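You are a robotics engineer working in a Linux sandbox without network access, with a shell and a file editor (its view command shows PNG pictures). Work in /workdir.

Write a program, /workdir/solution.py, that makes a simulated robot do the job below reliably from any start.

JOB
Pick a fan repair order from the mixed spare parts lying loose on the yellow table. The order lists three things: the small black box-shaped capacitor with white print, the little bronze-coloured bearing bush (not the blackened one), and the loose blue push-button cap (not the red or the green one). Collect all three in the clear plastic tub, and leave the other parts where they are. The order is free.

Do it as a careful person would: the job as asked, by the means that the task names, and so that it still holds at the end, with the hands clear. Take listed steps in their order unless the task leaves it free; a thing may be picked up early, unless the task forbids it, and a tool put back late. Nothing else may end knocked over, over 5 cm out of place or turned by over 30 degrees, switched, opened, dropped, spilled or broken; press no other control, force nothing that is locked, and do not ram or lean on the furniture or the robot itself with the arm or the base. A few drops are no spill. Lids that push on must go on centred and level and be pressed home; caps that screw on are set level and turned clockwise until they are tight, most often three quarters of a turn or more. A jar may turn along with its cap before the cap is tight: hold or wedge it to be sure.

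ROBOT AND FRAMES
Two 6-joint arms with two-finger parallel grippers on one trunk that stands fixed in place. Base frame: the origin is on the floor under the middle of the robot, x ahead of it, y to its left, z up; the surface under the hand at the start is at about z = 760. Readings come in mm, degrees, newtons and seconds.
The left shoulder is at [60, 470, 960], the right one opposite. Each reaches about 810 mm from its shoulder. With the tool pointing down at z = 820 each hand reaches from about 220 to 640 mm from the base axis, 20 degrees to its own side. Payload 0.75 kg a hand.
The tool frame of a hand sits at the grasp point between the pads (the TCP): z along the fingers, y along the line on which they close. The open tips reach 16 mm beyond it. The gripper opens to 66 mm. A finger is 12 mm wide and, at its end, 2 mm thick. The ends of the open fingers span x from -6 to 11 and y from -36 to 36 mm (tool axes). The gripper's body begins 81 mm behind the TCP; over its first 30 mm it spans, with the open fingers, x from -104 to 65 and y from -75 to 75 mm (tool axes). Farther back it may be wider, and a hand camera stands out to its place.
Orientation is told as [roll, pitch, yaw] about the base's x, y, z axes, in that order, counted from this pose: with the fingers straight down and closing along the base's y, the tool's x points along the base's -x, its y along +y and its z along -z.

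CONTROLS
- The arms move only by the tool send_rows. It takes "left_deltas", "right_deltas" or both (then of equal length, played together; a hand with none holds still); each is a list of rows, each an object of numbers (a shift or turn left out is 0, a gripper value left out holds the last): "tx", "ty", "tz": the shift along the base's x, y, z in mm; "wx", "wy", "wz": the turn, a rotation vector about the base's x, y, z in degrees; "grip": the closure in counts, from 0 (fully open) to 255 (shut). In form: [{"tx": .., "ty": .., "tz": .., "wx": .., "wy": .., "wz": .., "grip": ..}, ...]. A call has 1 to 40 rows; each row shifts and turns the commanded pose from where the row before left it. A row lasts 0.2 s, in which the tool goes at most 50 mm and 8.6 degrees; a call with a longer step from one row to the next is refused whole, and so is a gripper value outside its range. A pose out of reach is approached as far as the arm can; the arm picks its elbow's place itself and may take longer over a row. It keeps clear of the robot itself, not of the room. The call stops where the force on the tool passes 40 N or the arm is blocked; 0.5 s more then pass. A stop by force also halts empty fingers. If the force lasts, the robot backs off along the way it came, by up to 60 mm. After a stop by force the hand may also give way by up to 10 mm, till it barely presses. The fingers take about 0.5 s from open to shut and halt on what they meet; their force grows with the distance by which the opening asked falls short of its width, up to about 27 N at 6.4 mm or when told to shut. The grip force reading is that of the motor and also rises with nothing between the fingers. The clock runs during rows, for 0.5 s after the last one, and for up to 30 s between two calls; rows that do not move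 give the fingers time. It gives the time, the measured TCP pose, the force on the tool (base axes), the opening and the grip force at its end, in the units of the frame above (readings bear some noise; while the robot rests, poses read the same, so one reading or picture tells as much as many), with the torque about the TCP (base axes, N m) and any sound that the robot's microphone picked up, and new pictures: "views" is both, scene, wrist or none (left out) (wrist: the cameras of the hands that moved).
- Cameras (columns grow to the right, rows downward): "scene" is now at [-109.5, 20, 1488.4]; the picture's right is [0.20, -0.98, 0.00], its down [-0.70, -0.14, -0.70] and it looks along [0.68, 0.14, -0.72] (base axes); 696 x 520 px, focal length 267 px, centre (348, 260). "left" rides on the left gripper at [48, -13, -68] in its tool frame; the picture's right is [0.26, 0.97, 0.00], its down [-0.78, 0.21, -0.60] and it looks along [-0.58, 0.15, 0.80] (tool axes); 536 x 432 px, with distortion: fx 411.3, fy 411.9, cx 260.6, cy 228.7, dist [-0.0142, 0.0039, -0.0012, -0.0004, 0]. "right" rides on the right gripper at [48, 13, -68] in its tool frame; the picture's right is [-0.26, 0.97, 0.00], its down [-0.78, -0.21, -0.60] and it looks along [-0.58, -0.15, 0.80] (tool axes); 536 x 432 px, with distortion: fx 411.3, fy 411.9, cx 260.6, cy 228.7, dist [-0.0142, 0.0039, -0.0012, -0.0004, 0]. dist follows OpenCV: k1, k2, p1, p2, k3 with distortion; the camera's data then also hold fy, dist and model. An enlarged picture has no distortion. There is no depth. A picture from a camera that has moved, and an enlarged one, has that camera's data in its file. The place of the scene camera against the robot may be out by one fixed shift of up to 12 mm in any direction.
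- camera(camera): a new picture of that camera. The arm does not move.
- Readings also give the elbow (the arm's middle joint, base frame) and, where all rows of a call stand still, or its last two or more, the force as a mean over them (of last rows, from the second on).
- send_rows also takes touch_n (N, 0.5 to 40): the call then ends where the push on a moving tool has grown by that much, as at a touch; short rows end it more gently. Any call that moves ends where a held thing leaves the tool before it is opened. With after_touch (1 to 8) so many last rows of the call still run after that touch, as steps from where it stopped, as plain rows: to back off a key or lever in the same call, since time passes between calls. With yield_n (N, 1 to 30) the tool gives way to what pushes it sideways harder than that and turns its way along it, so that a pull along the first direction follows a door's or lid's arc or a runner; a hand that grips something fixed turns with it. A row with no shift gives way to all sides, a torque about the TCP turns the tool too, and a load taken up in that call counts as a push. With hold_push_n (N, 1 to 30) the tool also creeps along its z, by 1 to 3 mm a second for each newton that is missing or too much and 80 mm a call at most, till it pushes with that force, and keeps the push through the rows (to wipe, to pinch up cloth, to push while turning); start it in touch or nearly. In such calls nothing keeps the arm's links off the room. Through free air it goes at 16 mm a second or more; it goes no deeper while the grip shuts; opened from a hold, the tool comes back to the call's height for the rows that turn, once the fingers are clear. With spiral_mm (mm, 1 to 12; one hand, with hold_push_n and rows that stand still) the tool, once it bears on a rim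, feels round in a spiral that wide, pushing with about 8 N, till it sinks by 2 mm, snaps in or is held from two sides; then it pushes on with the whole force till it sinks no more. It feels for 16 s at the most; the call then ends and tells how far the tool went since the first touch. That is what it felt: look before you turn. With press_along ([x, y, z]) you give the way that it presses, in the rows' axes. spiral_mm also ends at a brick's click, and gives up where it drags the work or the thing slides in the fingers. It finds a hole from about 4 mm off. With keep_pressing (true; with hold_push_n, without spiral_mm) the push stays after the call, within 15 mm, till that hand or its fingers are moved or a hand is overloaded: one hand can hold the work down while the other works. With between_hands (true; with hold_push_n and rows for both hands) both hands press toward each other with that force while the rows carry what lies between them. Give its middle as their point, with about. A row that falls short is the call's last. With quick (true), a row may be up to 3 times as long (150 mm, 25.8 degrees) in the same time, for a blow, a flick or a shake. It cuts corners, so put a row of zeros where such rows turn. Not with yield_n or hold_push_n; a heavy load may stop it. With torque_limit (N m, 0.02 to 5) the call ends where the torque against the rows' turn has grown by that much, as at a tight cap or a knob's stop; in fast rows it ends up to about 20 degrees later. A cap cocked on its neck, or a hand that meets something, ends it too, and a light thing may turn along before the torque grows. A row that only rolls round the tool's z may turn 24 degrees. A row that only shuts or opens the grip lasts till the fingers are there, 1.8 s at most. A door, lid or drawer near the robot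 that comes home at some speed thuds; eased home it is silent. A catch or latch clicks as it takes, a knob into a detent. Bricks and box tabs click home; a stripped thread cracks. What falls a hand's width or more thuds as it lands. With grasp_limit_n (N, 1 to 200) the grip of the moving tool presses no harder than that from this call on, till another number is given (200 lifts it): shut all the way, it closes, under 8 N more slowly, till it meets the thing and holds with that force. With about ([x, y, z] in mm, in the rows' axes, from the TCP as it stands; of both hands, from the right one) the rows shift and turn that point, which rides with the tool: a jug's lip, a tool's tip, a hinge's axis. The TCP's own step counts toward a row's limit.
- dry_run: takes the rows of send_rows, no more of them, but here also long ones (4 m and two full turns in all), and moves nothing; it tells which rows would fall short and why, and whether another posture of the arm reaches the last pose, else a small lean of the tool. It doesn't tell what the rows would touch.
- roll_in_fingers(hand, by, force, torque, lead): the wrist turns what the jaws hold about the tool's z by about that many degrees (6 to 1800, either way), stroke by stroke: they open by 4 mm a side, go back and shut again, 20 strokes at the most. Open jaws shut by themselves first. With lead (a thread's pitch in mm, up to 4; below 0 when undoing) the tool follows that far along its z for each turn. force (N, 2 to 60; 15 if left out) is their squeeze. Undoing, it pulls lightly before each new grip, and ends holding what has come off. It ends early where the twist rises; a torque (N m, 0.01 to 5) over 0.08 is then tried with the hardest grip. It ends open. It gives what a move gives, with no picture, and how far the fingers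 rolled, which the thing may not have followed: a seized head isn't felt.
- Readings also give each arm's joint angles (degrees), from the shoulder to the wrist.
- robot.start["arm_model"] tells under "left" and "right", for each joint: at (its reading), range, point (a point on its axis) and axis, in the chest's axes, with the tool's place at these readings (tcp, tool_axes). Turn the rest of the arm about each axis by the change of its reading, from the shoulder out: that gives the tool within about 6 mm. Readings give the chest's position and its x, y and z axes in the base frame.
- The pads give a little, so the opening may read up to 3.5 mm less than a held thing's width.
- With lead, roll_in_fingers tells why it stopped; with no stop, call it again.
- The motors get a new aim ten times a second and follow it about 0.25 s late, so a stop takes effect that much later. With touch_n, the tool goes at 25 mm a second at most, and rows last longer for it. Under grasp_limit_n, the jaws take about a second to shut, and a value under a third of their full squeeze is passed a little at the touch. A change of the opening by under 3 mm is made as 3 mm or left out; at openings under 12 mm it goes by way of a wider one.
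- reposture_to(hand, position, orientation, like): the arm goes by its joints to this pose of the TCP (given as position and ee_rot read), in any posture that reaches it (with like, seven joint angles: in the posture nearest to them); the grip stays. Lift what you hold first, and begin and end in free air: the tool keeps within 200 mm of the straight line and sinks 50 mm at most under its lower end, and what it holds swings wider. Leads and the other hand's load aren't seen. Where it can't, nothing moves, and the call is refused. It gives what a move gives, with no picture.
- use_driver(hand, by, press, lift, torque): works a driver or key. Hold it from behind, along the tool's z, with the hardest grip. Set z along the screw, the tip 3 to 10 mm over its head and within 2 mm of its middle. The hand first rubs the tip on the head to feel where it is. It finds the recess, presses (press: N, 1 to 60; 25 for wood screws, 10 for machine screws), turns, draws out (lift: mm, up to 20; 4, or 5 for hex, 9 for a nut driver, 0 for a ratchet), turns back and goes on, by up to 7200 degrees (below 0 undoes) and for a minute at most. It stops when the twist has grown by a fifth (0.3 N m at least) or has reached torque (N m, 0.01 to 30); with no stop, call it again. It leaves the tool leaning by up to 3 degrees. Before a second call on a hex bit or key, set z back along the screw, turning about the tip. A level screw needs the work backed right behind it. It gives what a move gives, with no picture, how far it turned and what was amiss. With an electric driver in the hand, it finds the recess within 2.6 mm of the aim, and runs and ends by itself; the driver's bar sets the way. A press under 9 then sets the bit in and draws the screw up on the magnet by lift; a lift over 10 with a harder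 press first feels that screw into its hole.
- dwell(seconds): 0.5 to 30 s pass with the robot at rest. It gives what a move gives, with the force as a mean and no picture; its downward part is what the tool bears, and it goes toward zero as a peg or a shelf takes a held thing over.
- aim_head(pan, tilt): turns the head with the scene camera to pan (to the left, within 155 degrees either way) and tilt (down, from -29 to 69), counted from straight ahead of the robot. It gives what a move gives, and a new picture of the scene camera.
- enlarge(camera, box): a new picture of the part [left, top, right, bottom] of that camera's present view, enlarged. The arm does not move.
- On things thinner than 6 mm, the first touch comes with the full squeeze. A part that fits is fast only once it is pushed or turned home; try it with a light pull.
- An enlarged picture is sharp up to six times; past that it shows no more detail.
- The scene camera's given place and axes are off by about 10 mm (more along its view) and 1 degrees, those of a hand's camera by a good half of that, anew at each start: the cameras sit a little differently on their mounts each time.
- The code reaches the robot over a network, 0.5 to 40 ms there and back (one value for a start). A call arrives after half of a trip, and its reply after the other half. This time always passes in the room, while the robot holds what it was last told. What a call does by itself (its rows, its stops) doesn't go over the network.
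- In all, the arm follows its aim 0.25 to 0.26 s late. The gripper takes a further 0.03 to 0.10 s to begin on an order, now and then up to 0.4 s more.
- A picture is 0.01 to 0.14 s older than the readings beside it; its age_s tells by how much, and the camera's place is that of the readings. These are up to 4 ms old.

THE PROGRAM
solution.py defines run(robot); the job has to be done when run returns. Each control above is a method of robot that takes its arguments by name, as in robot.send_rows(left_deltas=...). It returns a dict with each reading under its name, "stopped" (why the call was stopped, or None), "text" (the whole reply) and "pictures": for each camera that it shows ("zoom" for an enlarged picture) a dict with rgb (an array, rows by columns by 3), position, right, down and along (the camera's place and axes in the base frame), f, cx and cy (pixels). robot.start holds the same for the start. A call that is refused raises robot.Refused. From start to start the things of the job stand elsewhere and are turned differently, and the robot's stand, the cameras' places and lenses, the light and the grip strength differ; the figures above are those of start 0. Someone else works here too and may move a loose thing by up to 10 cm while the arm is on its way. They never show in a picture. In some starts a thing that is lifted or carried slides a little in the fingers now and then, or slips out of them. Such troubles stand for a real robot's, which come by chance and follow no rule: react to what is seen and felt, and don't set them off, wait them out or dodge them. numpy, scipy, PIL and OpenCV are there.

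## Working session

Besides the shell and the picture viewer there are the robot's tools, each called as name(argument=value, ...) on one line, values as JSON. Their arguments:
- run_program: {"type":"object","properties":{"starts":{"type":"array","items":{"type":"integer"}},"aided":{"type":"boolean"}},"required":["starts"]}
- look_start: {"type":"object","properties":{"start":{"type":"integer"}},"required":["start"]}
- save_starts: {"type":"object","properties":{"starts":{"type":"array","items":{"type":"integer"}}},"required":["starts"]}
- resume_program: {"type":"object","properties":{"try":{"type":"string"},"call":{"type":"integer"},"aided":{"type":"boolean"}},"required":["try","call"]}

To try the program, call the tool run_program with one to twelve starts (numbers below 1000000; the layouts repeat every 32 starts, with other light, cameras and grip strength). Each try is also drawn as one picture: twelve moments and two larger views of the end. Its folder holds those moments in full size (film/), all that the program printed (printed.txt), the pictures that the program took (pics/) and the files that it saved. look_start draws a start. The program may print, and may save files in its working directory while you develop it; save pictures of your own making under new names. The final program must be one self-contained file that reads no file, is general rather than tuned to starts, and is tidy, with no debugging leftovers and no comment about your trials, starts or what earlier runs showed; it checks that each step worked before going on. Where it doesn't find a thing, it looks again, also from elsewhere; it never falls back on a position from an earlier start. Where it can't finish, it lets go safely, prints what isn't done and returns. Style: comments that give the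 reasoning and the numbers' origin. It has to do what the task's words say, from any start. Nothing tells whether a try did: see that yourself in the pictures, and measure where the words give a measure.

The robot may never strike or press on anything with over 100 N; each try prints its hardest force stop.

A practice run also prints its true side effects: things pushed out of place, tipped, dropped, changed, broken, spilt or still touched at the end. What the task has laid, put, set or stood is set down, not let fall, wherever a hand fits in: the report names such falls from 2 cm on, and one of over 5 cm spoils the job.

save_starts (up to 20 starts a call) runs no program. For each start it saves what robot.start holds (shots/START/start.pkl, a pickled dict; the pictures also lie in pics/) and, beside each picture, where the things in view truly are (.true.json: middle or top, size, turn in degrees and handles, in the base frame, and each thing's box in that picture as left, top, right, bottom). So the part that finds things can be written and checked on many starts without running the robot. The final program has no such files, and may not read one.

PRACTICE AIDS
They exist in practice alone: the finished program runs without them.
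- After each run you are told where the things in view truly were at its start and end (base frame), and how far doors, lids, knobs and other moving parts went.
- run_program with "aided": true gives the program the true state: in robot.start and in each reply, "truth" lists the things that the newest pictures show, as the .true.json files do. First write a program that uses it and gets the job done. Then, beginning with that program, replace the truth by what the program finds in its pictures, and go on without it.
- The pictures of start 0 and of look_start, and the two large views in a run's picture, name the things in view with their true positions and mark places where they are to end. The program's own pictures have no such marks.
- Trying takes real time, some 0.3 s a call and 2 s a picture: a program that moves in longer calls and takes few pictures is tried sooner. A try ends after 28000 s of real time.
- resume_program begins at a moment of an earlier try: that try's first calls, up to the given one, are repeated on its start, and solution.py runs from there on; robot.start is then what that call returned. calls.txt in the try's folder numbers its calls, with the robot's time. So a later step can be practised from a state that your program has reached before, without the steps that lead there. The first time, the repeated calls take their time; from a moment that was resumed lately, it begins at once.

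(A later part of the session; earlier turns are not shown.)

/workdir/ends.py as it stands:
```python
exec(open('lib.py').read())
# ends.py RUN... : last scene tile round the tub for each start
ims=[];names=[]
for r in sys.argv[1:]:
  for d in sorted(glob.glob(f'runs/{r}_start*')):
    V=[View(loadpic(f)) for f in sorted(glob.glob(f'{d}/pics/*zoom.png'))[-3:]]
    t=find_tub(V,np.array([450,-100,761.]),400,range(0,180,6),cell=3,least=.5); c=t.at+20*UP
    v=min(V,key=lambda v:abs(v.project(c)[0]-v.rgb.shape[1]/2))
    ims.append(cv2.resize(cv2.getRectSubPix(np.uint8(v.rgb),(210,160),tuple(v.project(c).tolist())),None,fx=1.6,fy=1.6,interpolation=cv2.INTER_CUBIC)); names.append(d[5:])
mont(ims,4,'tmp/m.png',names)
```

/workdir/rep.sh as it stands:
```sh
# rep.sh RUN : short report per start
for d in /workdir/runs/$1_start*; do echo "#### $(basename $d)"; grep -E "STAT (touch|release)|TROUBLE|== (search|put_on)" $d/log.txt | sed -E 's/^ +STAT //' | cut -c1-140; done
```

run_program(starts=[121,122,123,124,125,126,127,128,129,130,131,132])

```text
start 121: the program ran to its end; ended at 196 s after 214 calls; force stops 0; side effects: none; picture: runs/018_start121/film.png
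truly, at the start (base frame, mm): run capacitor middle [375.0, -337.0, 767.0], turned -74.0 degrees; parts tub middle [467.0, -69.0, 780.0], turned 16.0 degrees; bronze bearing bush middle [262.0, 51.0, 765.0], turned -134.0 degrees; spare key cap middle [378.0, -186.0, 769.0], turned 26.0 degrees; spare key cap middle [445.0, -340.0, 769.0], turned -90.0 degrees; spinner knob middle [440.0, -450.0, 773.0], turned -90.0 degrees; spare key cap middle [305.0, -220.0, 769.0], turned -90.0 degrees; blackened worn bush middle [325.0, 80.0, 765.0], turned -90.0 degrees; guard nut middle [480.0, 100.0, 766.0], turned -90.0 degrees; right table drawer middle [440.0, -480.0, 658.0], slid to 0.0 (shut 0.0, open 340.0); left table drawer middle [440.0, 65.0, 658.0], slid to 0.0 (shut 0.0, open 340.0)
truly, at the end (base frame, mm): run capacitor middle [471.0, -88.0, 771.0], turned -48.0 degrees; parts tub middle [470.0, -68.0, 780.0], turned 16.0 degrees; bronze bearing bush middle [469.0, -32.0, 769.0], turned -125.0 degrees; spare key cap middle [444.0, -44.0, 773.0], turned 10.0 degrees; spinner knob middle [440.0, -450.0, 773.0], turned -90.0 degrees; spare key cap middle [445.0, -340.0, 769.0], turned -90.0 degrees; spare key cap middle [305.0, -220.0, 769.0], turned -90.0 degrees; socket switch middle [594.0, 272.0, 794.0], turned to -12.0 degrees (shut -12.0, open 12.0); right table drawer middle [440.0, -480.0, 658.0], slid to 0.0 (shut 0.0, open 340.0); blackened worn bush middle [325.0, 80.0, 765.0], turned -90.0 degrees; guard nut middle [480.0, 100.0, 766.0], turned -90.0 degrees
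truly, parts that move: right table drawer slides from 0 (shut) to 340 (open) mm: 0 at the start, 0 to 0 on the way, 0 at the end; left table drawer slides from 0 (shut) to 340 (open) mm: 0 at the start, 0 to 0 on the way, 0 at the end; socket switch turns from -12 (shut) to 12 (open) degrees: -12 at the start, -12 to -12 on the way, -12 at the end; ring clasp turns from 0 (shut) to 70 (open) degrees: 50 at the start, 50 to 50 on the way, 50 at the end; tilt knob turns from -180 (shut) to 90 (open) degrees: -0 at the start, -0 to -0 on the way, -0 at the end; high speed button slides from 0 (shut) to 7 (open) mm: -0 at the start, -0 to -0 on the way, -0 at the end; medium speed button slides from 0 (shut) to 7 (open) mm: -0 at the start, -0 to -0 on the way, -0 at the end; motor shaft turns from 0 (shut) to 360 (open) degrees: 0 at the start, 0 to 0 on the way, 0 at the end
Looking again: the bronze bush is not where it was
All three parts are in the tub.

start 122: the program ran to its end; ended at 182 s after 192 calls; force stops 0; side effects: none; picture: runs/018_start122/film.png
truly, at the start (base frame, mm): run capacitor middle [372.0, -357.0, 767.0], turned 93.0 degrees; parts tub middle [479.0, -47.0, 780.0], turned 1.0 degrees; bronze bearing bush middle [278.0, 53.0, 765.0], turned 161.0 degrees; spare key cap middle [260.0, -109.0, 769.0], turned -134.0 degrees; blackened worn bush middle [325.0, 80.0, 765.0], turned -90.0 degrees; guard nut middle [480.0, 100.0, 766.0], turned -90.0 degrees; spare key cap middle [445.0, -340.0, 769.0], turned -90.0 degrees; spare key cap middle [305.0, -220.0, 769.0], turned -90.0 degrees; spinner knob middle [440.0, -450.0, 773.0], turned -90.0 degrees; left table drawer middle [440.0, 65.0, 658.0], slid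 to 0.0 (shut 0.0, open 340.0); socket switch middle [594.0, 272.0, 794.0], turned to -12.0 degrees (shut -12.0, open 12.0)
truly, at the end (base frame, mm): run capacitor middle [460.0, -61.0, 771.0], turned 113.0 degrees; parts tub middle [482.0, -44.0, 780.0], turned 1.0 degrees; bronze bearing bush middle [484.0, 1.0, 769.0], turned 169.0 degrees; spare key cap middle [485.0, -24.0, 773.0], turned -125.0 degrees; spinner knob middle [440.0, -450.0, 773.0], turned -90.0 degrees; spare key cap middle [445.0, -340.0, 769.0], turned -90.0 degrees; spare key cap middle [305.0, -220.0, 769.0], turned -90.0 degrees; socket switch middle [594.0, 272.0, 794.0], turned to -12.0 degrees (shut -12.0, open 12.0); right table drawer middle [440.0, -480.0, 658.0], slid to 0.0 (shut 0.0, open 340.0); blackened worn bush middle [325.0, 80.0, 765.0], turned -90.0 degrees; guard nut middle [480.0, 100.0, 766.0], turned -90.0 degrees
truly, parts that move: left table drawer slides from 0 (shut) to 340 (open) mm: 0 at the start, 0 to 0 on the way, 0 at the end; socket switch turns from -12 (shut) to 12 (open) degrees: -12 at the start, -12 to -12 on the way, -12 at the end; right table drawer slides from 0 (shut) to 340 (open) mm: 0 at the start, 0 to 0 on the way, 0 at the end; motor shaft turns from 0 (shut) to 360 (open) degrees: 0 at the start, 0 to 0 on the way, 0 at the end
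All three parts are in the tub.

start 123: the program ran to its end; ended at 212 s after 223 calls; force stops 0; side effects: none; picture: runs/018_start123/film.png
truly, at the start (base frame, mm): run capacitor middle [359.0, -424.0, 767.0], turned -94.0 degrees; parts tub middle [475.0, -75.0, 780.0], turned -150.0 degrees; bronze bearing bush middle [364.0, 104.0, 765.0], turned 133.0 degrees; spare key cap middle [329.0, -176.0, 769.0], turned 18.0 degrees; blackened worn bush middle [325.0, 80.0, 765.0], turned -90.0 degrees; spinner knob middle [440.0, -450.0, 773.0], turned -90.0 degrees; guard nut middle [480.0, 100.0, 766.0], turned -90.0 degrees; spare key cap middle [445.0, -340.0, 769.0], turned -90.0 degrees; left table drawer middle [440.0, 65.0, 658.0], slid to 0.0 (shut 0.0, open 340.0); right table drawer middle [440.0, -480.0, 658.0], slid to 0.0 (shut 0.0, open 340.0); socket switch middle [595.0, 272.0, 794.0], turned to -12.0 degrees (shut -12.0, open 12.0); ring clasp middle [635.0, -655.0, 764.0], turned to 50.0 degrees (shut 0.0, open 70.0)
truly, at the end (base frame, mm): run capacitor middle [475.0, -90.0, 771.0], turned -47.0 degrees; parts tub middle [475.0, -74.0, 780.0], turned -150.0 degrees; bronze bearing bush middle [461.0, -60.0, 769.0], turned 147.0 degrees; spare key cap middle [469.0, -38.0, 773.0], turned 37.0 degrees; spinner knob middle [440.0, -450.0, 773.0], turned -90.0 degrees; spare key cap middle [445.0, -340.0, 769.0], turned -90.0 degrees; spare key cap middle [305.0, -220.0, 769.0], turned -90.0 degrees; socket switch middle [595.0, 272.0, 794.0], turned to -12.0 degrees (shut -12.0, open 12.0); right table drawer middle [440.0, -480.0, 658.0], slid to 0.0 (shut 0.0, open 340.0); blackened worn bush middle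 [325.0, 80.0, 765.0], turned -90.0 degrees; guard nut middle [480.0, 100.0, 766.0], turned -90.0 degrees
truly, parts that move: left table drawer slides from 0 (shut) to 340 (open) mm: 0 at the start, 0 to 0 on the way, 0 at the end; right table drawer slides from 0 (shut) to 340 (open) mm: 0 at the start, 0 to 0 on the way, 0 at the end; socket switch turns from -12 (shut) to 12 (open) degrees: -12 at the start, -12 to -12 on the way, -12 at the end; ring clasp turns from 0 (shut) to 70 (open) degrees: 50 at the start, 50 to 50 on the way, 50 at the end; motor shaft turns from 0 (shut) to 360 (open) degrees: 0 at the start, 0 to 0 on the way, 0 at the end; tilt knob turns from -180 (shut) to 90 (open) degrees: -0 at the start, -0 to -0 on the way, -0 at the end
Looking again: the capacitor is not where it was
Looking again: the fingers did not come down on the table beside the bronze bush
All three parts are in the tub.

start 124: the program ran to its end; ended at 293 s after 289 calls; force stops 0; side effects: none; picture: runs/018_start124/film.png
truly, at the start (base frame, mm): run capacitor middle [406.0, -47.0, 767.0], turned -141.0 degrees; parts tub middle [523.0, -59.0, 780.0], turned -1.0 degrees; bronze bearing bush middle [469.0, 142.0, 765.0], turned 9.0 degrees; spare key cap middle [466.0, 92.0, 769.0], turned -110.0 degrees; spare key cap middle [355.0, -70.0, 769.0], turned -90.0 degrees; spare key cap middle [495.0, -190.0, 769.0], turned -90.0 degrees; spinner knob middle [490.0, -300.0, 773.0], turned -90.0 degrees; blackened worn bush middle [375.0, 230.0, 765.0], turned -90.0 degrees; guard nut middle [530.0, 250.0, 766.0], turned -90.0 degrees; right table drawer middle [490.0, -330.0, 658.0], slid to 0.0 (shut 0.0, open 340.0)
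truly, at the end (base frame, mm): run capacitor middle [520.0, -74.0, 771.0], turned 130.0 degrees; parts tub middle [525.0, -57.0, 780.0], turned -2.0 degrees; bronze bearing bush middle [531.0, -18.0, 769.0], turned -9.0 degrees; spare key cap middle [517.0, -80.0, 788.0], turned -172.0 degrees; blackened worn bush middle [375.0, 230.0, 765.0], turned -90.0 degrees; spinner knob middle [490.0, -300.0, 773.0], turned -90.0 degrees; guard nut middle [530.0, 250.0, 766.0], turned -90.0 degrees; spare key cap middle [495.0, -190.0, 769.0], turned -90.0 degrees; socket switch middle [644.0, 422.0, 794.0], turned to -12.0 degrees (shut -12.0, open 12.0); right table drawer middle [490.0, -330.0, 658.0], slid to 0.0 (shut 0.0, open 340.0); spare key cap middle [355.0, -70.0, 769.0], turned -90.0 degrees; left table drawer middle [490.0, 215.0, 658.0], slid to 0.0 (shut 0.0, open 340.0); ring clasp middle [685.0, -505.0, 764.0], turned to 50.0 degrees (shut 0.0, open 70.0)
truly, parts that move: right table drawer slides from 0 (shut) to 340 (open) mm: 0 at the start, 0 to 0 on the way, 0 at the end; socket switch turns from -12 (shut) to 12 (open) degrees: -12 at the start, -12 to -12 on the way, -12 at the end; left table drawer slides from 0 (shut) to 340 (open) mm: 0 at the start, 0 to 0 on the way, 0 at the end; ring clasp turns from 0 (shut) to 70 (open) degrees: 50 at the start, 50 to 50 on the way, 50 at the end; motor shaft turns from 0 (shut) to 360 (open) degrees: 0 at the start, 0 to 0 on the way, 0 at the end; tilt knob turns from -180 (shut) to 90 (open) degrees: -0 at the start, -0 to -0 on the way, -0 at the end; fan motor turns from -15 (shut) to 23 (open) degrees: 20.2 at the start, 20.2 to 20.2 on the way, 20.2 at the end
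All three parts are in the tub.

start 125: the program ran to its end; ended at 175 s after 180 calls; force stops 0; side effects: none; picture: runs/018_start125/film.png
truly, at the start (base frame, mm): run capacitor middle [277.0, -198.0, 767.0], turned 58.0 degrees; parts tub middle [485.0, -71.0, 780.0], turned 84.0 degrees; spare key cap middle [313.0, -53.0, 769.0], turned -179.0 degrees; blackened worn bush middle [325.0, 180.0, 765.0], turned -90.0 degrees; spare key cap middle [445.0, -240.0, 769.0], turned -90.0 degrees; guard nut middle [480.0, 200.0, 766.0], turned -90.0 degrees; spare key cap middle [305.0, -120.0, 769.0], turned -90.0 degrees; spinner knob middle [440.0, -350.0, 773.0], turned -90.0 degrees; left table drawer middle [440.0, 165.0, 658.0], slid to 0.0 (shut 0.0, open 340.0); right table drawer middle [440.0, -380.0, 658.0], slid to 0.0 (shut 0.0, open 340.0); socket switch middle [595.0, 372.0, 794.0], turned to -12.0 degrees (shut -12.0, open 12.0)
truly, at the end (base frame, mm): run capacitor middle [465.0, -74.0, 771.0], turned 137.0 degrees; parts tub middle [487.0, -69.0, 780.0], turned 84.0 degrees; spare key cap middle [510.0, -66.0, 773.0], turned 134.0 degrees; spinner knob middle [440.0, -350.0, 773.0], turned -90.0 degrees; spare key cap middle [445.0, -240.0, 769.0], turned -90.0 degrees; blackened worn bush middle [325.0, 180.0, 765.0], turned -90.0 degrees; socket switch middle [595.0, 372.0, 794.0], turned to -12.0 degrees (shut -12.0, open 12.0); guard nut middle [480.0, 200.0, 766.0], turned -90.0 degrees; right table drawer middle [440.0, -380.0, 658.0], slid to 0.0 (shut 0.0, open 340.0); spare key cap middle [305.0, -120.0, 769.0], turned -90.0 degrees; ring clasp middle [635.0, -555.0, 764.0], turned to 50.0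 degrees (shut 0.0, open 70.0); left table drawer middle [440.0, 165.0, 658.0], slid to 0.0 (shut 0.0, open 340.0)
truly, parts that move: left table drawer slides from 0 (shut) to 340 (open) mm: 0 at the start, 0 to 0 on the way, 0 at the end; right table drawer slides from 0 (shut) to 340 (open) mm: 0 at the start, 0 to 0 on the way, 0 at the end; socket switch turns from -12 (shut) to 12 (open) degrees: -12 at the start, -12 to -12 on the way, -12 at the end; motor shaft turns from 0 (shut) to 360 (open) degrees: 0 at the start, 0 to 0 on the way, 0 at the end; ring clasp turns from 0 (shut) to 70 (open) degrees: 50 at the start, 50 to 50 on the way, 50 at the end; tilt knob turns from -180 (shut) to 90 (open) degrees: -0 at the start, -0 to -0 on the way, -0 at the end; fan motor turns from -15 (shut) to 23 (open) degrees: 20.2 at the start, 20.2 to 20.2 on the way, 20.2 at the end
All three parts are in the tub.

start 126: the program ran to its end; ended at 183 s after 200 calls; force stops 0; side effects: none; picture: runs/018_start126/film.png
truly, at the start (base frame, mm): run capacitor middle [434.0, -139.0, 767.0], turned -56.0 degrees; parts tub middle [570.0, 30.0, 780.0], turned 45.0 degrees; bronze bearing bush middle [447.0, 115.0, 765.0], turned -160.0 degrees; spare key cap middle [406.0, 52.0, 769.0], turned -157.0 degrees; spare key cap middle [405.0, -20.0, 769.0], turned -90.0 degrees; blackened worn bush middle [425.0, 280.0, 765.0], turned -90.0 degrees; spare key cap middle [545.0, -140.0, 769.0], turned -90.0 degrees; spinner knob middle [540.0, -250.0, 773.0], turned -90.0 degrees; guard nut middle [580.0, 300.0, 766.0], turned -90.0 degrees
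truly, at the end (base frame, mm): run capacitor middle [599.0, 17.0, 771.0], turned -55.0 degrees; parts tub middle [572.0, 28.0, 780.0], turned 45.0 degrees; bronze bearing bush middle [541.0, 58.0, 769.0], turned -159.0 degrees; spare key cap middle [554.0, 40.0, 773.0], turned -151.0 degrees; blackened worn bush middle [425.0, 280.0, 765.0], turned -90.0 degrees; spinner knob middle [540.0, -250.0, 773.0], turned -90.0 degrees; guard nut middle [580.0, 300.0, 766.0], turned -90.0 degrees; right table drawer middle [540.0, -280.0, 658.0], slid to 0.0 (shut 0.0, open 340.0); socket switch middle [695.0, 472.0, 794.0], turned to -12.0 degrees (shut -12.0, open 12.0); left table drawer middle [540.0, 265.0, 658.0], slid to 0.0 (shut 0.0, open 340.0); spare key cap middle [405.0, -20.0, 769.0], turned -90.0 degrees
truly, parts that move: left table drawer slides from 0 (shut) to 340 (open) mm: 0 at the start, 0 to 0 on the way, 0 at the end; socket switch turns from -12 (shut) to 12 (open) degrees: -12 at the start, -12 to -12 on the way, -12 at the end; right table drawer slides from 0 (shut) to 340 (open) mm: 0 at the start, 0 to 0 on the way, 0 at the end; tilt knob turns from -180 (shut) to 90 (open) degrees: -0 at the start, -0 to -0 on the way, -0 at the end; motor shaft turns from 0 (shut) to 360 (open) degrees: 0 at the start, 0 to 0 on the way, 0 at the end
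Looking again: the capacitor is not where it was
All three parts are in the tub.

start 127: the program ran to its end; ended at 170 s after 186 calls; force stops 0; side effects: none; picture: runs/018_start127/film.png
truly, at the start (base frame, mm): run capacitor middle [461.0, -169.0, 767.0], turned -94.0 degrees; parts tub middle [465.0, -17.0, 780.0], turned 4.0 degrees; bronze bearing bush middle [418.0, 120.0, 765.0], turned 168.0 degrees; spare key cap middle [303.0, 72.0, 769.0], turned 35.0 degrees; spare key cap middle [445.0, -240.0, 769.0], turned -90.0 degrees; spare key cap middle [305.0, -120.0, 769.0], turned -90.0 degrees; blackened worn bush middle [325.0, 180.0, 765.0], turned -90.0 degrees; spinner knob middle [440.0, -350.0, 773.0], turned -90.0 degrees; guard nut middle [480.0, 200.0, 766.0], turned -90.0 degrees; left table drawer middle [440.0, 165.0, 658.0], slid to 0.0 (shut 0.0, open 340.0); right table drawer middle [440.0, -380.0, 658.0], slid to 0.0 (shut 0.0, open 340.0); socket switch middle [595.0, 372.0, 794.0], turned to -12.0 degrees (shut -12.0, open 12.0)
truly, at the end (base frame, mm): run capacitor middle [477.0, -34.0, 771.0], turned -43.0 degrees; parts tub middle [467.0, -16.0, 780.0], turned 4.0 degrees; bronze bearing bush middle [464.0, 21.0, 769.0], turned 139.0 degrees; spare key cap middle [453.0, -1.0, 773.0], turned -5.0 degrees; spinner knob middle [440.0, -350.0, 773.0], turned -90.0 degrees; spare key cap middle [445.0, -240.0, 769.0], turned -90.0 degrees; blackened worn bush middle [325.0, 180.0, 765.0], turned -90.0 degrees; socket switch middle [595.0, 372.0, 794.0], turned to -12.0 degrees (shut -12.0, open 12.0); guard nut middle [480.0, 200.0, 766.0], turned -90.0 degrees; right table drawer middle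 [440.0, -380.0, 658.0], slid to 0.0 (shut 0.0, open 340.0); spare key cap middle [305.0, -120.0, 769.0], turned -90.0 degrees; ring clasp middle [635.0, -555.0, 764.0], turned to 50.0 degrees (shut 0.0, open 70.0); left table drawer middle [440.0, 165.0, 658.0], slid to 0.0 (shut 0.0, open 340.0)
truly, parts that move: left table drawer slides from 0 (shut) to 340 (open) mm: 0 at the start, 0 to 0 on the way, 0 at the end; right table drawer slides from 0 (shut) to 340 (open) mm: 0 at the start, 0 to 0 on the way, 0 at the end; socket switch turns from -12 (shut) to 12 (open) degrees: -12 at the start, -12 to -12 on the way, -12 at the end; ring clasp turns from 0 (shut) to 70 (open) degrees: 50 at the start, 50 to 50 on the way, 50 at the end; motor shaft turns from 0 (shut) to 360 (open) degrees: 0 at the start, 0 to 0 on the way, 0 at the end; tilt knob turns from -180 (shut) to 90 (open) degrees: -0 at the start, -0 to -0 on the way, -0 at the end; high speed button slides from 0 (shut) to 7 (open) mm: -0 at the start, -0 to -0 on the way, -0 at the end; medium speed button slides from 0 (shut) to 7 (open) mm: -0 at the start, -0 to -0 on the way, -0 at the end
All three parts are in the tub.

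start 128: the program ran to its end; ended at 184 s after 196 calls; force stops 0; side effects: none; picture: runs/018_start128/film.png
truly, at the start (base frame, mm): run capacitor middle [439.0, -142.0, 767.0], turned 152.0 degrees; parts tub middle [460.0, 12.0, 780.0], turned 90.0 degrees; bronze bearing bush middle [341.0, 104.0, 765.0], turned -48.0 degrees; spare key cap middle [276.0, -24.0, 769.0], turned -92.0 degrees; spare key cap middle [305.0, -120.0, 769.0], turned -90.0 degrees; blackened worn bush middle [325.0, 180.0, 765.0], turned -90.0 degrees; spare key cap middle [445.0, -240.0, 769.0], turned -90.0 degrees; guard nut middle [480.0, 200.0, 766.0], turned -90.0 degrees; spinner knob middle [440.0, -350.0, 773.0], turned -90.0 degrees; left table drawer middle [440.0, 165.0, 658.0], slid to 0.0 (shut 0.0, open 340.0); socket switch middle [594.0, 372.0, 794.0], turned to -12.0 degrees (shut -12.0, open 12.0); right table drawer middle [440.0, -380.0, 658.0], slid to 0.0 (shut 0.0, open 340.0)
truly, at the end (base frame, mm): run capacitor middle [449.0, -4.0, 771.0], turned 161.0 degrees; parts tub middle [461.0, 10.0, 780.0], turned 90.0 degrees; bronze bearing bush middle [507.0, -6.0, 769.0], turned -23.0 degrees; spare key cap middle [426.0, 10.0, 773.0], turned -53.0 degrees; spinner knob middle [440.0, -350.0, 773.0], turned -90.0 degrees; spare key cap middle [445.0, -240.0, 769.0], turned -90.0 degrees; blackened worn bush middle [325.0, 180.0, 765.0], turned -90.0 degrees; socket switch middle [594.0, 372.0, 794.0], turned to -12.0 degrees (shut -12.0, open 12.0); guard nut middle [480.0, 200.0, 766.0], turned -90.0 degrees; right table drawer middle [440.0, -380.0, 658.0], slid to 0.0 (shut 0.0, open 340.0); spare key cap middle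 [305.0, -120.0, 769.0], turned -90.0 degrees; ring clasp middle [635.0, -555.0, 764.0], turned to 50.0 degrees (shut 0.0, open 70.0); left table drawer middle [440.0, 165.0, 658.0], slid to 0.0 (shut 0.0, open 340.0)
truly, parts that move: left table drawer slides from 0 (shut) to 340 (open) mm: 0 at the start, 0 to 0 on the way, 0 at the end; socket switch turns from -12 (shut) to 12 (open) degrees: -12 at the start, -12 to -12 on the way, -12 at the end; right table drawer slides from 0 (shut) to 340 (open) mm: 0 at the start, 0 to 0 on the way, 0 at the end; ring clasp turns from 0 (shut) to 70 (open) degrees: 50 at the start, 50 to 50 on the way, 50 at the end; motor shaft turns from 0 (shut) to 360 (open) degrees: 0 at the start, 0 to 0 on the way, 0 at the end; tilt knob turns from -180 (shut) to 90 (open) degrees: -0 at the start, -0 to -0 on the way, -0 at the end; high speed button slides from 0 (shut) to 7 (open) mm: -0 at the start, -0 to -0 on the way, -0 at the end; fan motor turns from -15 (shut) to 23 (open) degrees: 20.2 at the start, 20.2 to 20.2 on the way, 20.2 at the end
All three parts are in the tub.

start 129: the program ran to its end; ended at 182 s after 183 calls; force stops 0; side effects: none; picture: runs/018_start129/film.png
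truly, at the start (base frame, mm): run capacitor middle [413.0, -80.0, 767.0], turned -68.0 degrees; parts tub middle [547.0, 12.0, 780.0], turned 5.0 degrees; spare key cap middle [322.0, 9.0, 769.0], turned 125.0 degrees; blackened worn bush middle [375.0, 280.0, 765.0], turned -90.0 degrees; spare key cap middle [355.0, -20.0, 769.0], turned -90.0 degrees; spare key cap middle [495.0, -140.0, 769.0], turned -90.0 degrees; guard nut middle [530.0, 300.0, 766.0], turned -90.0 degrees; spinner knob middle [490.0, -250.0, 773.0], turned -90.0 degrees; left table drawer middle [490.0, 265.0, 658.0], slid to 0.0 (shut 0.0, open 340.0); right table drawer middle [490.0, -280.0, 658.0], slid to 0.0 (shut 0.0, open 340.0); socket switch middle [645.0, 472.0, 794.0], turned to -12.0 degrees (shut -12.0, open 12.0)
truly, at the end (base frame, mm): run capacitor middle [551.0, 1.0, 771.0], turned -69.0 degrees; parts tub middle [548.0, 11.0, 780.0], turned 5.0 degrees; bronze bearing bush middle [534.0, 53.0, 769.0], turned -37.0 degrees; spare key cap middle [561.0, 36.0, 773.0], turned 163.0 degrees; blackened worn bush middle [375.0, 280.0, 765.0], turned -90.0 degrees; spinner knob middle [490.0, -250.0, 773.0], turned -90.0 degrees; guard nut middle [530.0, 300.0, 766.0], turned -90.0 degrees; socket switch middle [645.0, 472.0, 794.0], turned to -12.0 degrees (shut -12.0, open 12.0); spare key cap middle [495.0, -140.0, 769.0], turned -90.0 degrees; right table drawer middle [490.0, -280.0, 658.0], slid to 0.0 (shut 0.0, open 340.0); left table drawer middle [490.0, 265.0, 658.0], slid to 0.0 (shut 0.0, open 340.0); ring clasp middle [685.0, -455.0, 764.0], turned to 50.0 degrees (shut 0.0, open 70.0)
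truly, parts that move: left table drawer slides from 0 (shut) to 340 (open) mm: 0 at the start, 0 to 0 on the way, 0 at the end; right table drawer slides from 0 (shut) to 340 (open) mm: 0 at the start, 0 to 0 on the way, 0 at the end; socket switch turns from -12 (shut) to 12 (open) degrees: -12 at the start, -12 to -12 on the way, -12 at the end; ring clasp turns from 0 (shut) to 70 (open) degrees: 50 at the start, 50 to 50 on the way, 50 at the end; tilt knob turns from -180 (shut) to 90 (open) degrees: -0 at the start, -0 to -0 on the way, -0 at the end; fan motor turns from -15 (shut) to 23 (open) degrees: 20.2 at the start, 20.2 to 20.2 on the way, 20.2 at the end
All three parts are in the tub.

start 130: the program ran to its end; ended at 179 s after 193 calls; force stops 0; side effects: none; picture: runs/018_start130/film.png
truly, at the start (base frame, mm): run capacitor middle [437.0, -218.0, 767.0], turned -99.0 degrees; parts tub middle [564.0, -8.0, 780.0], turned 40.0 degrees; bronze bearing bush middle [510.0, 146.0, 765.0], turned -72.0 degrees; spare key cap middle [388.0, 159.0, 769.0], turned 107.0 degrees; spare key cap middle [405.0, -70.0, 769.0], turned -90.0 degrees; spare key cap middle [545.0, -190.0, 769.0], turned -90.0 degrees; spinner knob middle [540.0, -300.0, 773.0], turned -90.0 degrees; blackened worn bush middle [425.0, 230.0, 765.0], turned -90.0 degrees; right table drawer middle [540.0, -330.0, 658.0], slid to 0.0 (shut 0.0, open 340.0); guard nut middle [580.0, 250.0, 766.0], turned -90.0 degrees
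truly, at the end (base frame, mm): run capacitor middle [570.0, -14.0, 771.0], turned -50.0 degrees; parts tub middle [566.0, -7.0, 780.0], turned 40.0 degrees; bronze bearing bush middle [545.0, 16.0, 769.0], turned -83.0 degrees; spare key cap middle [521.0, 27.0, 773.0], turned 33.0 degrees; blackened worn bush middle [425.0, 230.0, 765.0], turned -90.0 degrees; spinner knob middle [540.0, -300.0, 773.0], turned -90.0 degrees; guard nut middle [580.0, 250.0, 766.0], turned -90.0 degrees; spare key cap middle [545.0, -190.0, 769.0], turned -90.0 degrees; right table drawer middle [540.0, -330.0, 658.0], slid to 0.0 (shut 0.0, open 340.0); spare key cap middle [405.0, -70.0, 769.0], turned -90.0 degrees; socket switch middle [695.0, 422.0, 794.0], turned to -12.0 degrees (shut -12.0, open 12.0); left table drawer middle [540.0, 215.0, 658.0], slid to 0.0 (shut 0.0, open 340.0)
truly, parts that move: right table drawer slides from 0 (shut) to 340 (open) mm: 0 at the start, 0 to 0 on the way, 0 at the end; socket switch turns from -12 (shut) to 12 (open) degrees: -12 at the start, -12 to -12 on the way, -12 at the end; left table drawer slides from 0 (shut) to 340 (open) mm: 0 at the start, 0 to 0 on the way, 0 at the end; tilt knob turns from -180 (shut) to 90 (open) degrees: -0 at the start, -0 to -0 on the way, -0 at the end; motor shaft turns from 0 (shut) to 360 (open) degrees: 0 at the start, 0 to 0 on the way, 0 at the end; high speed button slides from 0 (shut) to 7 (open) mm: -0 at the start, -0 to -0 on the way, -0 at the end
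All three parts are in the tub.

start 131: the program ran to its end; ended at 237 s after 261 calls; force stops 0; side effects: none; picture: runs/018_start131/film.png
truly, at the start (base frame, mm): run capacitor middle [305.0, -164.0, 767.0], turned 156.0 degrees; parts tub middle [416.0, -161.0, 780.0], turned 177.0 degrees; bronze bearing bush middle [354.0, 175.0, 765.0], turned -167.0 degrees; spare key cap middle [312.0, -21.0, 769.0], turned -157.0 degrees; guard nut middle [430.0, 150.0, 766.0], turned -90.0 degrees; spare key cap middle [255.0, -170.0, 769.0], turned -90.0 degrees; spare key cap middle [395.0, -290.0, 769.0], turned -90.0 degrees; socket switch middle [545.0, 322.0, 794.0], turned to -12.0 degrees (shut -12.0, open 12.0); spinner knob middle [390.0, -400.0, 773.0], turned -90.0 degrees
truly, at the end (base frame, mm): run capacitor middle [408.0, -177.0, 771.0], turned 38.0 degrees; parts tub middle [414.0, -157.0, 780.0], turned 177.0 degrees; bronze bearing bush middle [414.0, -113.0, 769.0], turned -171.0 degrees; spare key cap middle [411.0, -129.0, 773.0], turned -149.0 degrees; spinner knob middle [390.0, -400.0, 773.0], turned -90.0 degrees; spare key cap middle [395.0, -290.0, 769.0], turned -90.0 degrees; socket switch middle [545.0, 322.0, 794.0], turned to -12.0 degrees (shut -12.0, open 12.0); spare key cap middle [255.0, -170.0, 769.0], turned -90.0 degrees; guard nut middle [430.0, 150.0, 766.0], turned -90.0 degrees; blackened worn bush middle [275.0, 130.0, 765.0], turned -90.0 degrees; ring clasp middle [585.0, -605.0, 764.0], turned to 50.0 degrees (shut 0.0, open 70.0)
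truly, parts that move: socket switch turns from -12 (shut) to 12 (open) degrees: -12 at the start, -12 to -12 on the way, -12 at the end; ring clasp turns from 0 (shut) to 70 (open) degrees: 50 at the start, 50 to 50 on the way, 50 at the end; motor shaft turns from 0 (shut) to 360 (open) degrees: 0 at the start, 0 to 0 on the way, 0 at the end
All three parts are in the tub.

start 132: the program ran to its end; ended at 202 s after 211 calls; force stops 0; side effects: none; picture: runs/018_start132/film.png
truly, at the start (base frame, mm): run capacitor middle [263.0, -404.0, 767.0], turned -152.0 degrees; parts tub middle [482.0, -40.0, 780.0], turned -11.0 degrees; bronze bearing bush middle [287.0, 81.0, 765.0], turned 64.0 degrees; spare key cap middle [358.0, 31.0, 769.0], turned -53.0 degrees; spare key cap middle [305.0, -220.0, 769.0], turned -90.0 degrees; guard nut middle [480.0, 100.0, 766.0], turned -90.0 degrees; spare key cap middle [445.0, -340.0, 769.0], turned -90.0 degrees; spinner knob middle [440.0, -450.0, 773.0], turned -90.0 degrees; left table drawer middle [440.0, 65.0, 658.0], slid to 0.0 (shut 0.0, open 340.0); socket switch middle [595.0, 272.0, 794.0], turned to -12.0 degrees (shut -12.0, open 12.0); right table drawer middle [440.0, -480.0, 658.0], slid to 0.0 (shut 0.0, open 340.0)
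truly, at the end (base frame, mm): run capacitor middle [488.0, -56.0, 771.0], turned -35.0 degrees; parts tub middle [484.0, -38.0, 780.0], turned -11.0 degrees; bronze bearing bush middle [482.0, 7.0, 769.0], turned 94.0 degrees; spare key cap middle [492.0, -25.0, 773.0], turned -37.0 degrees; spinner knob middle [440.0, -450.0, 773.0], turned -90.0 degrees; spare key cap middle [445.0, -340.0, 769.0], turned -90.0 degrees; spare key cap middle [305.0, -220.0, 769.0], turned -90.0 degrees; socket switch middle [595.0, 272.0, 794.0], turned to -12.0 degrees (shut -12.0, open 12.0); right table drawer middle [440.0, -480.0, 658.0], slid to 0.0 (shut 0.0, open 340.0); blackened worn bush middle [325.0, 80.0, 765.0], turned -90.0 degrees; guard nut middle [480.0, 100.0, 766.0], turned -90.0 degrees
truly, parts that move: left table drawer slides from 0 (shut) to 340 (open) mm: 0 at the start, 0 to 0 on the way, 0 at the end; socket switch turns from -12 (shut) to 12 (open) degrees: -12 at the start, -12 to -12 on the way, -12 at the end; right table drawer slides from 0 (shut) to 340 (open) mm: 0 at the start, 0 to 0 on the way, 0 at the end; ring clasp turns from 0 (shut) to 70 (open) degrees: 50 at the start, 50 to 50 on the way, 50 at the end; low speed button slides from 0 (shut) to 7 (open) mm: -0 at the start, -0 to -0 on the way, -0 at the end; off button slides from 0 (shut) to 7 (open) mm: -0 at the start, -0 to -0 on the way, -0 at the end; motor shaft turns from 0 (shut) to 360 (open) degrees: 0 at the start, 0 to 0 on the way, 0 at the end
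Looking again: the capacitor is not where it was
All three parts are in the tub.
```

```bash
cd /workdir && python3 ends.py 018; sh rep.sh 018 | grep -vE "^touch" | awk '/^release/{ if ($(NF-5)+0<774) next} {print}' | cut -c1-110
```

```text
#### 018_start121
!! TROUBLE pick the bronze bush is not where it was
#### 018_start122
#### 018_start123
!! TROUBLE pick the capacitor is not where it was
!! TROUBLE pick the fingers did not come down on the table beside the bronze bush
#### 018_start124
== put_on_table [  60.1 -470.2  960. ] 520
== put_on_table [  60.1 -470.2  960. ] 520
release blue cap z 781.2 lean 13 plan z 761 
== search
#### 018_start125
#### 018_start126
!! TROUBLE pick the capacitor is not where it was
release capacitor z 774.3 lean 47 plan z 761 
#### 018_start127
#### 018_start128
release blue cap z 777.4 lean 10 plan z 761 
#### 018_start129
release capacitor z 777.9 lean 33 plan z 774 
release blue cap z 778.6 lean 27 plan z 774 
#### 018_start130
release blue cap z 776.9 lean 39 plan z 761 
#### 018_start131
== put_on_table [  59.9 -469.9  960. ] 520
#### 018_start132
!! TROUBLE pick the capacitor is not where it was
```

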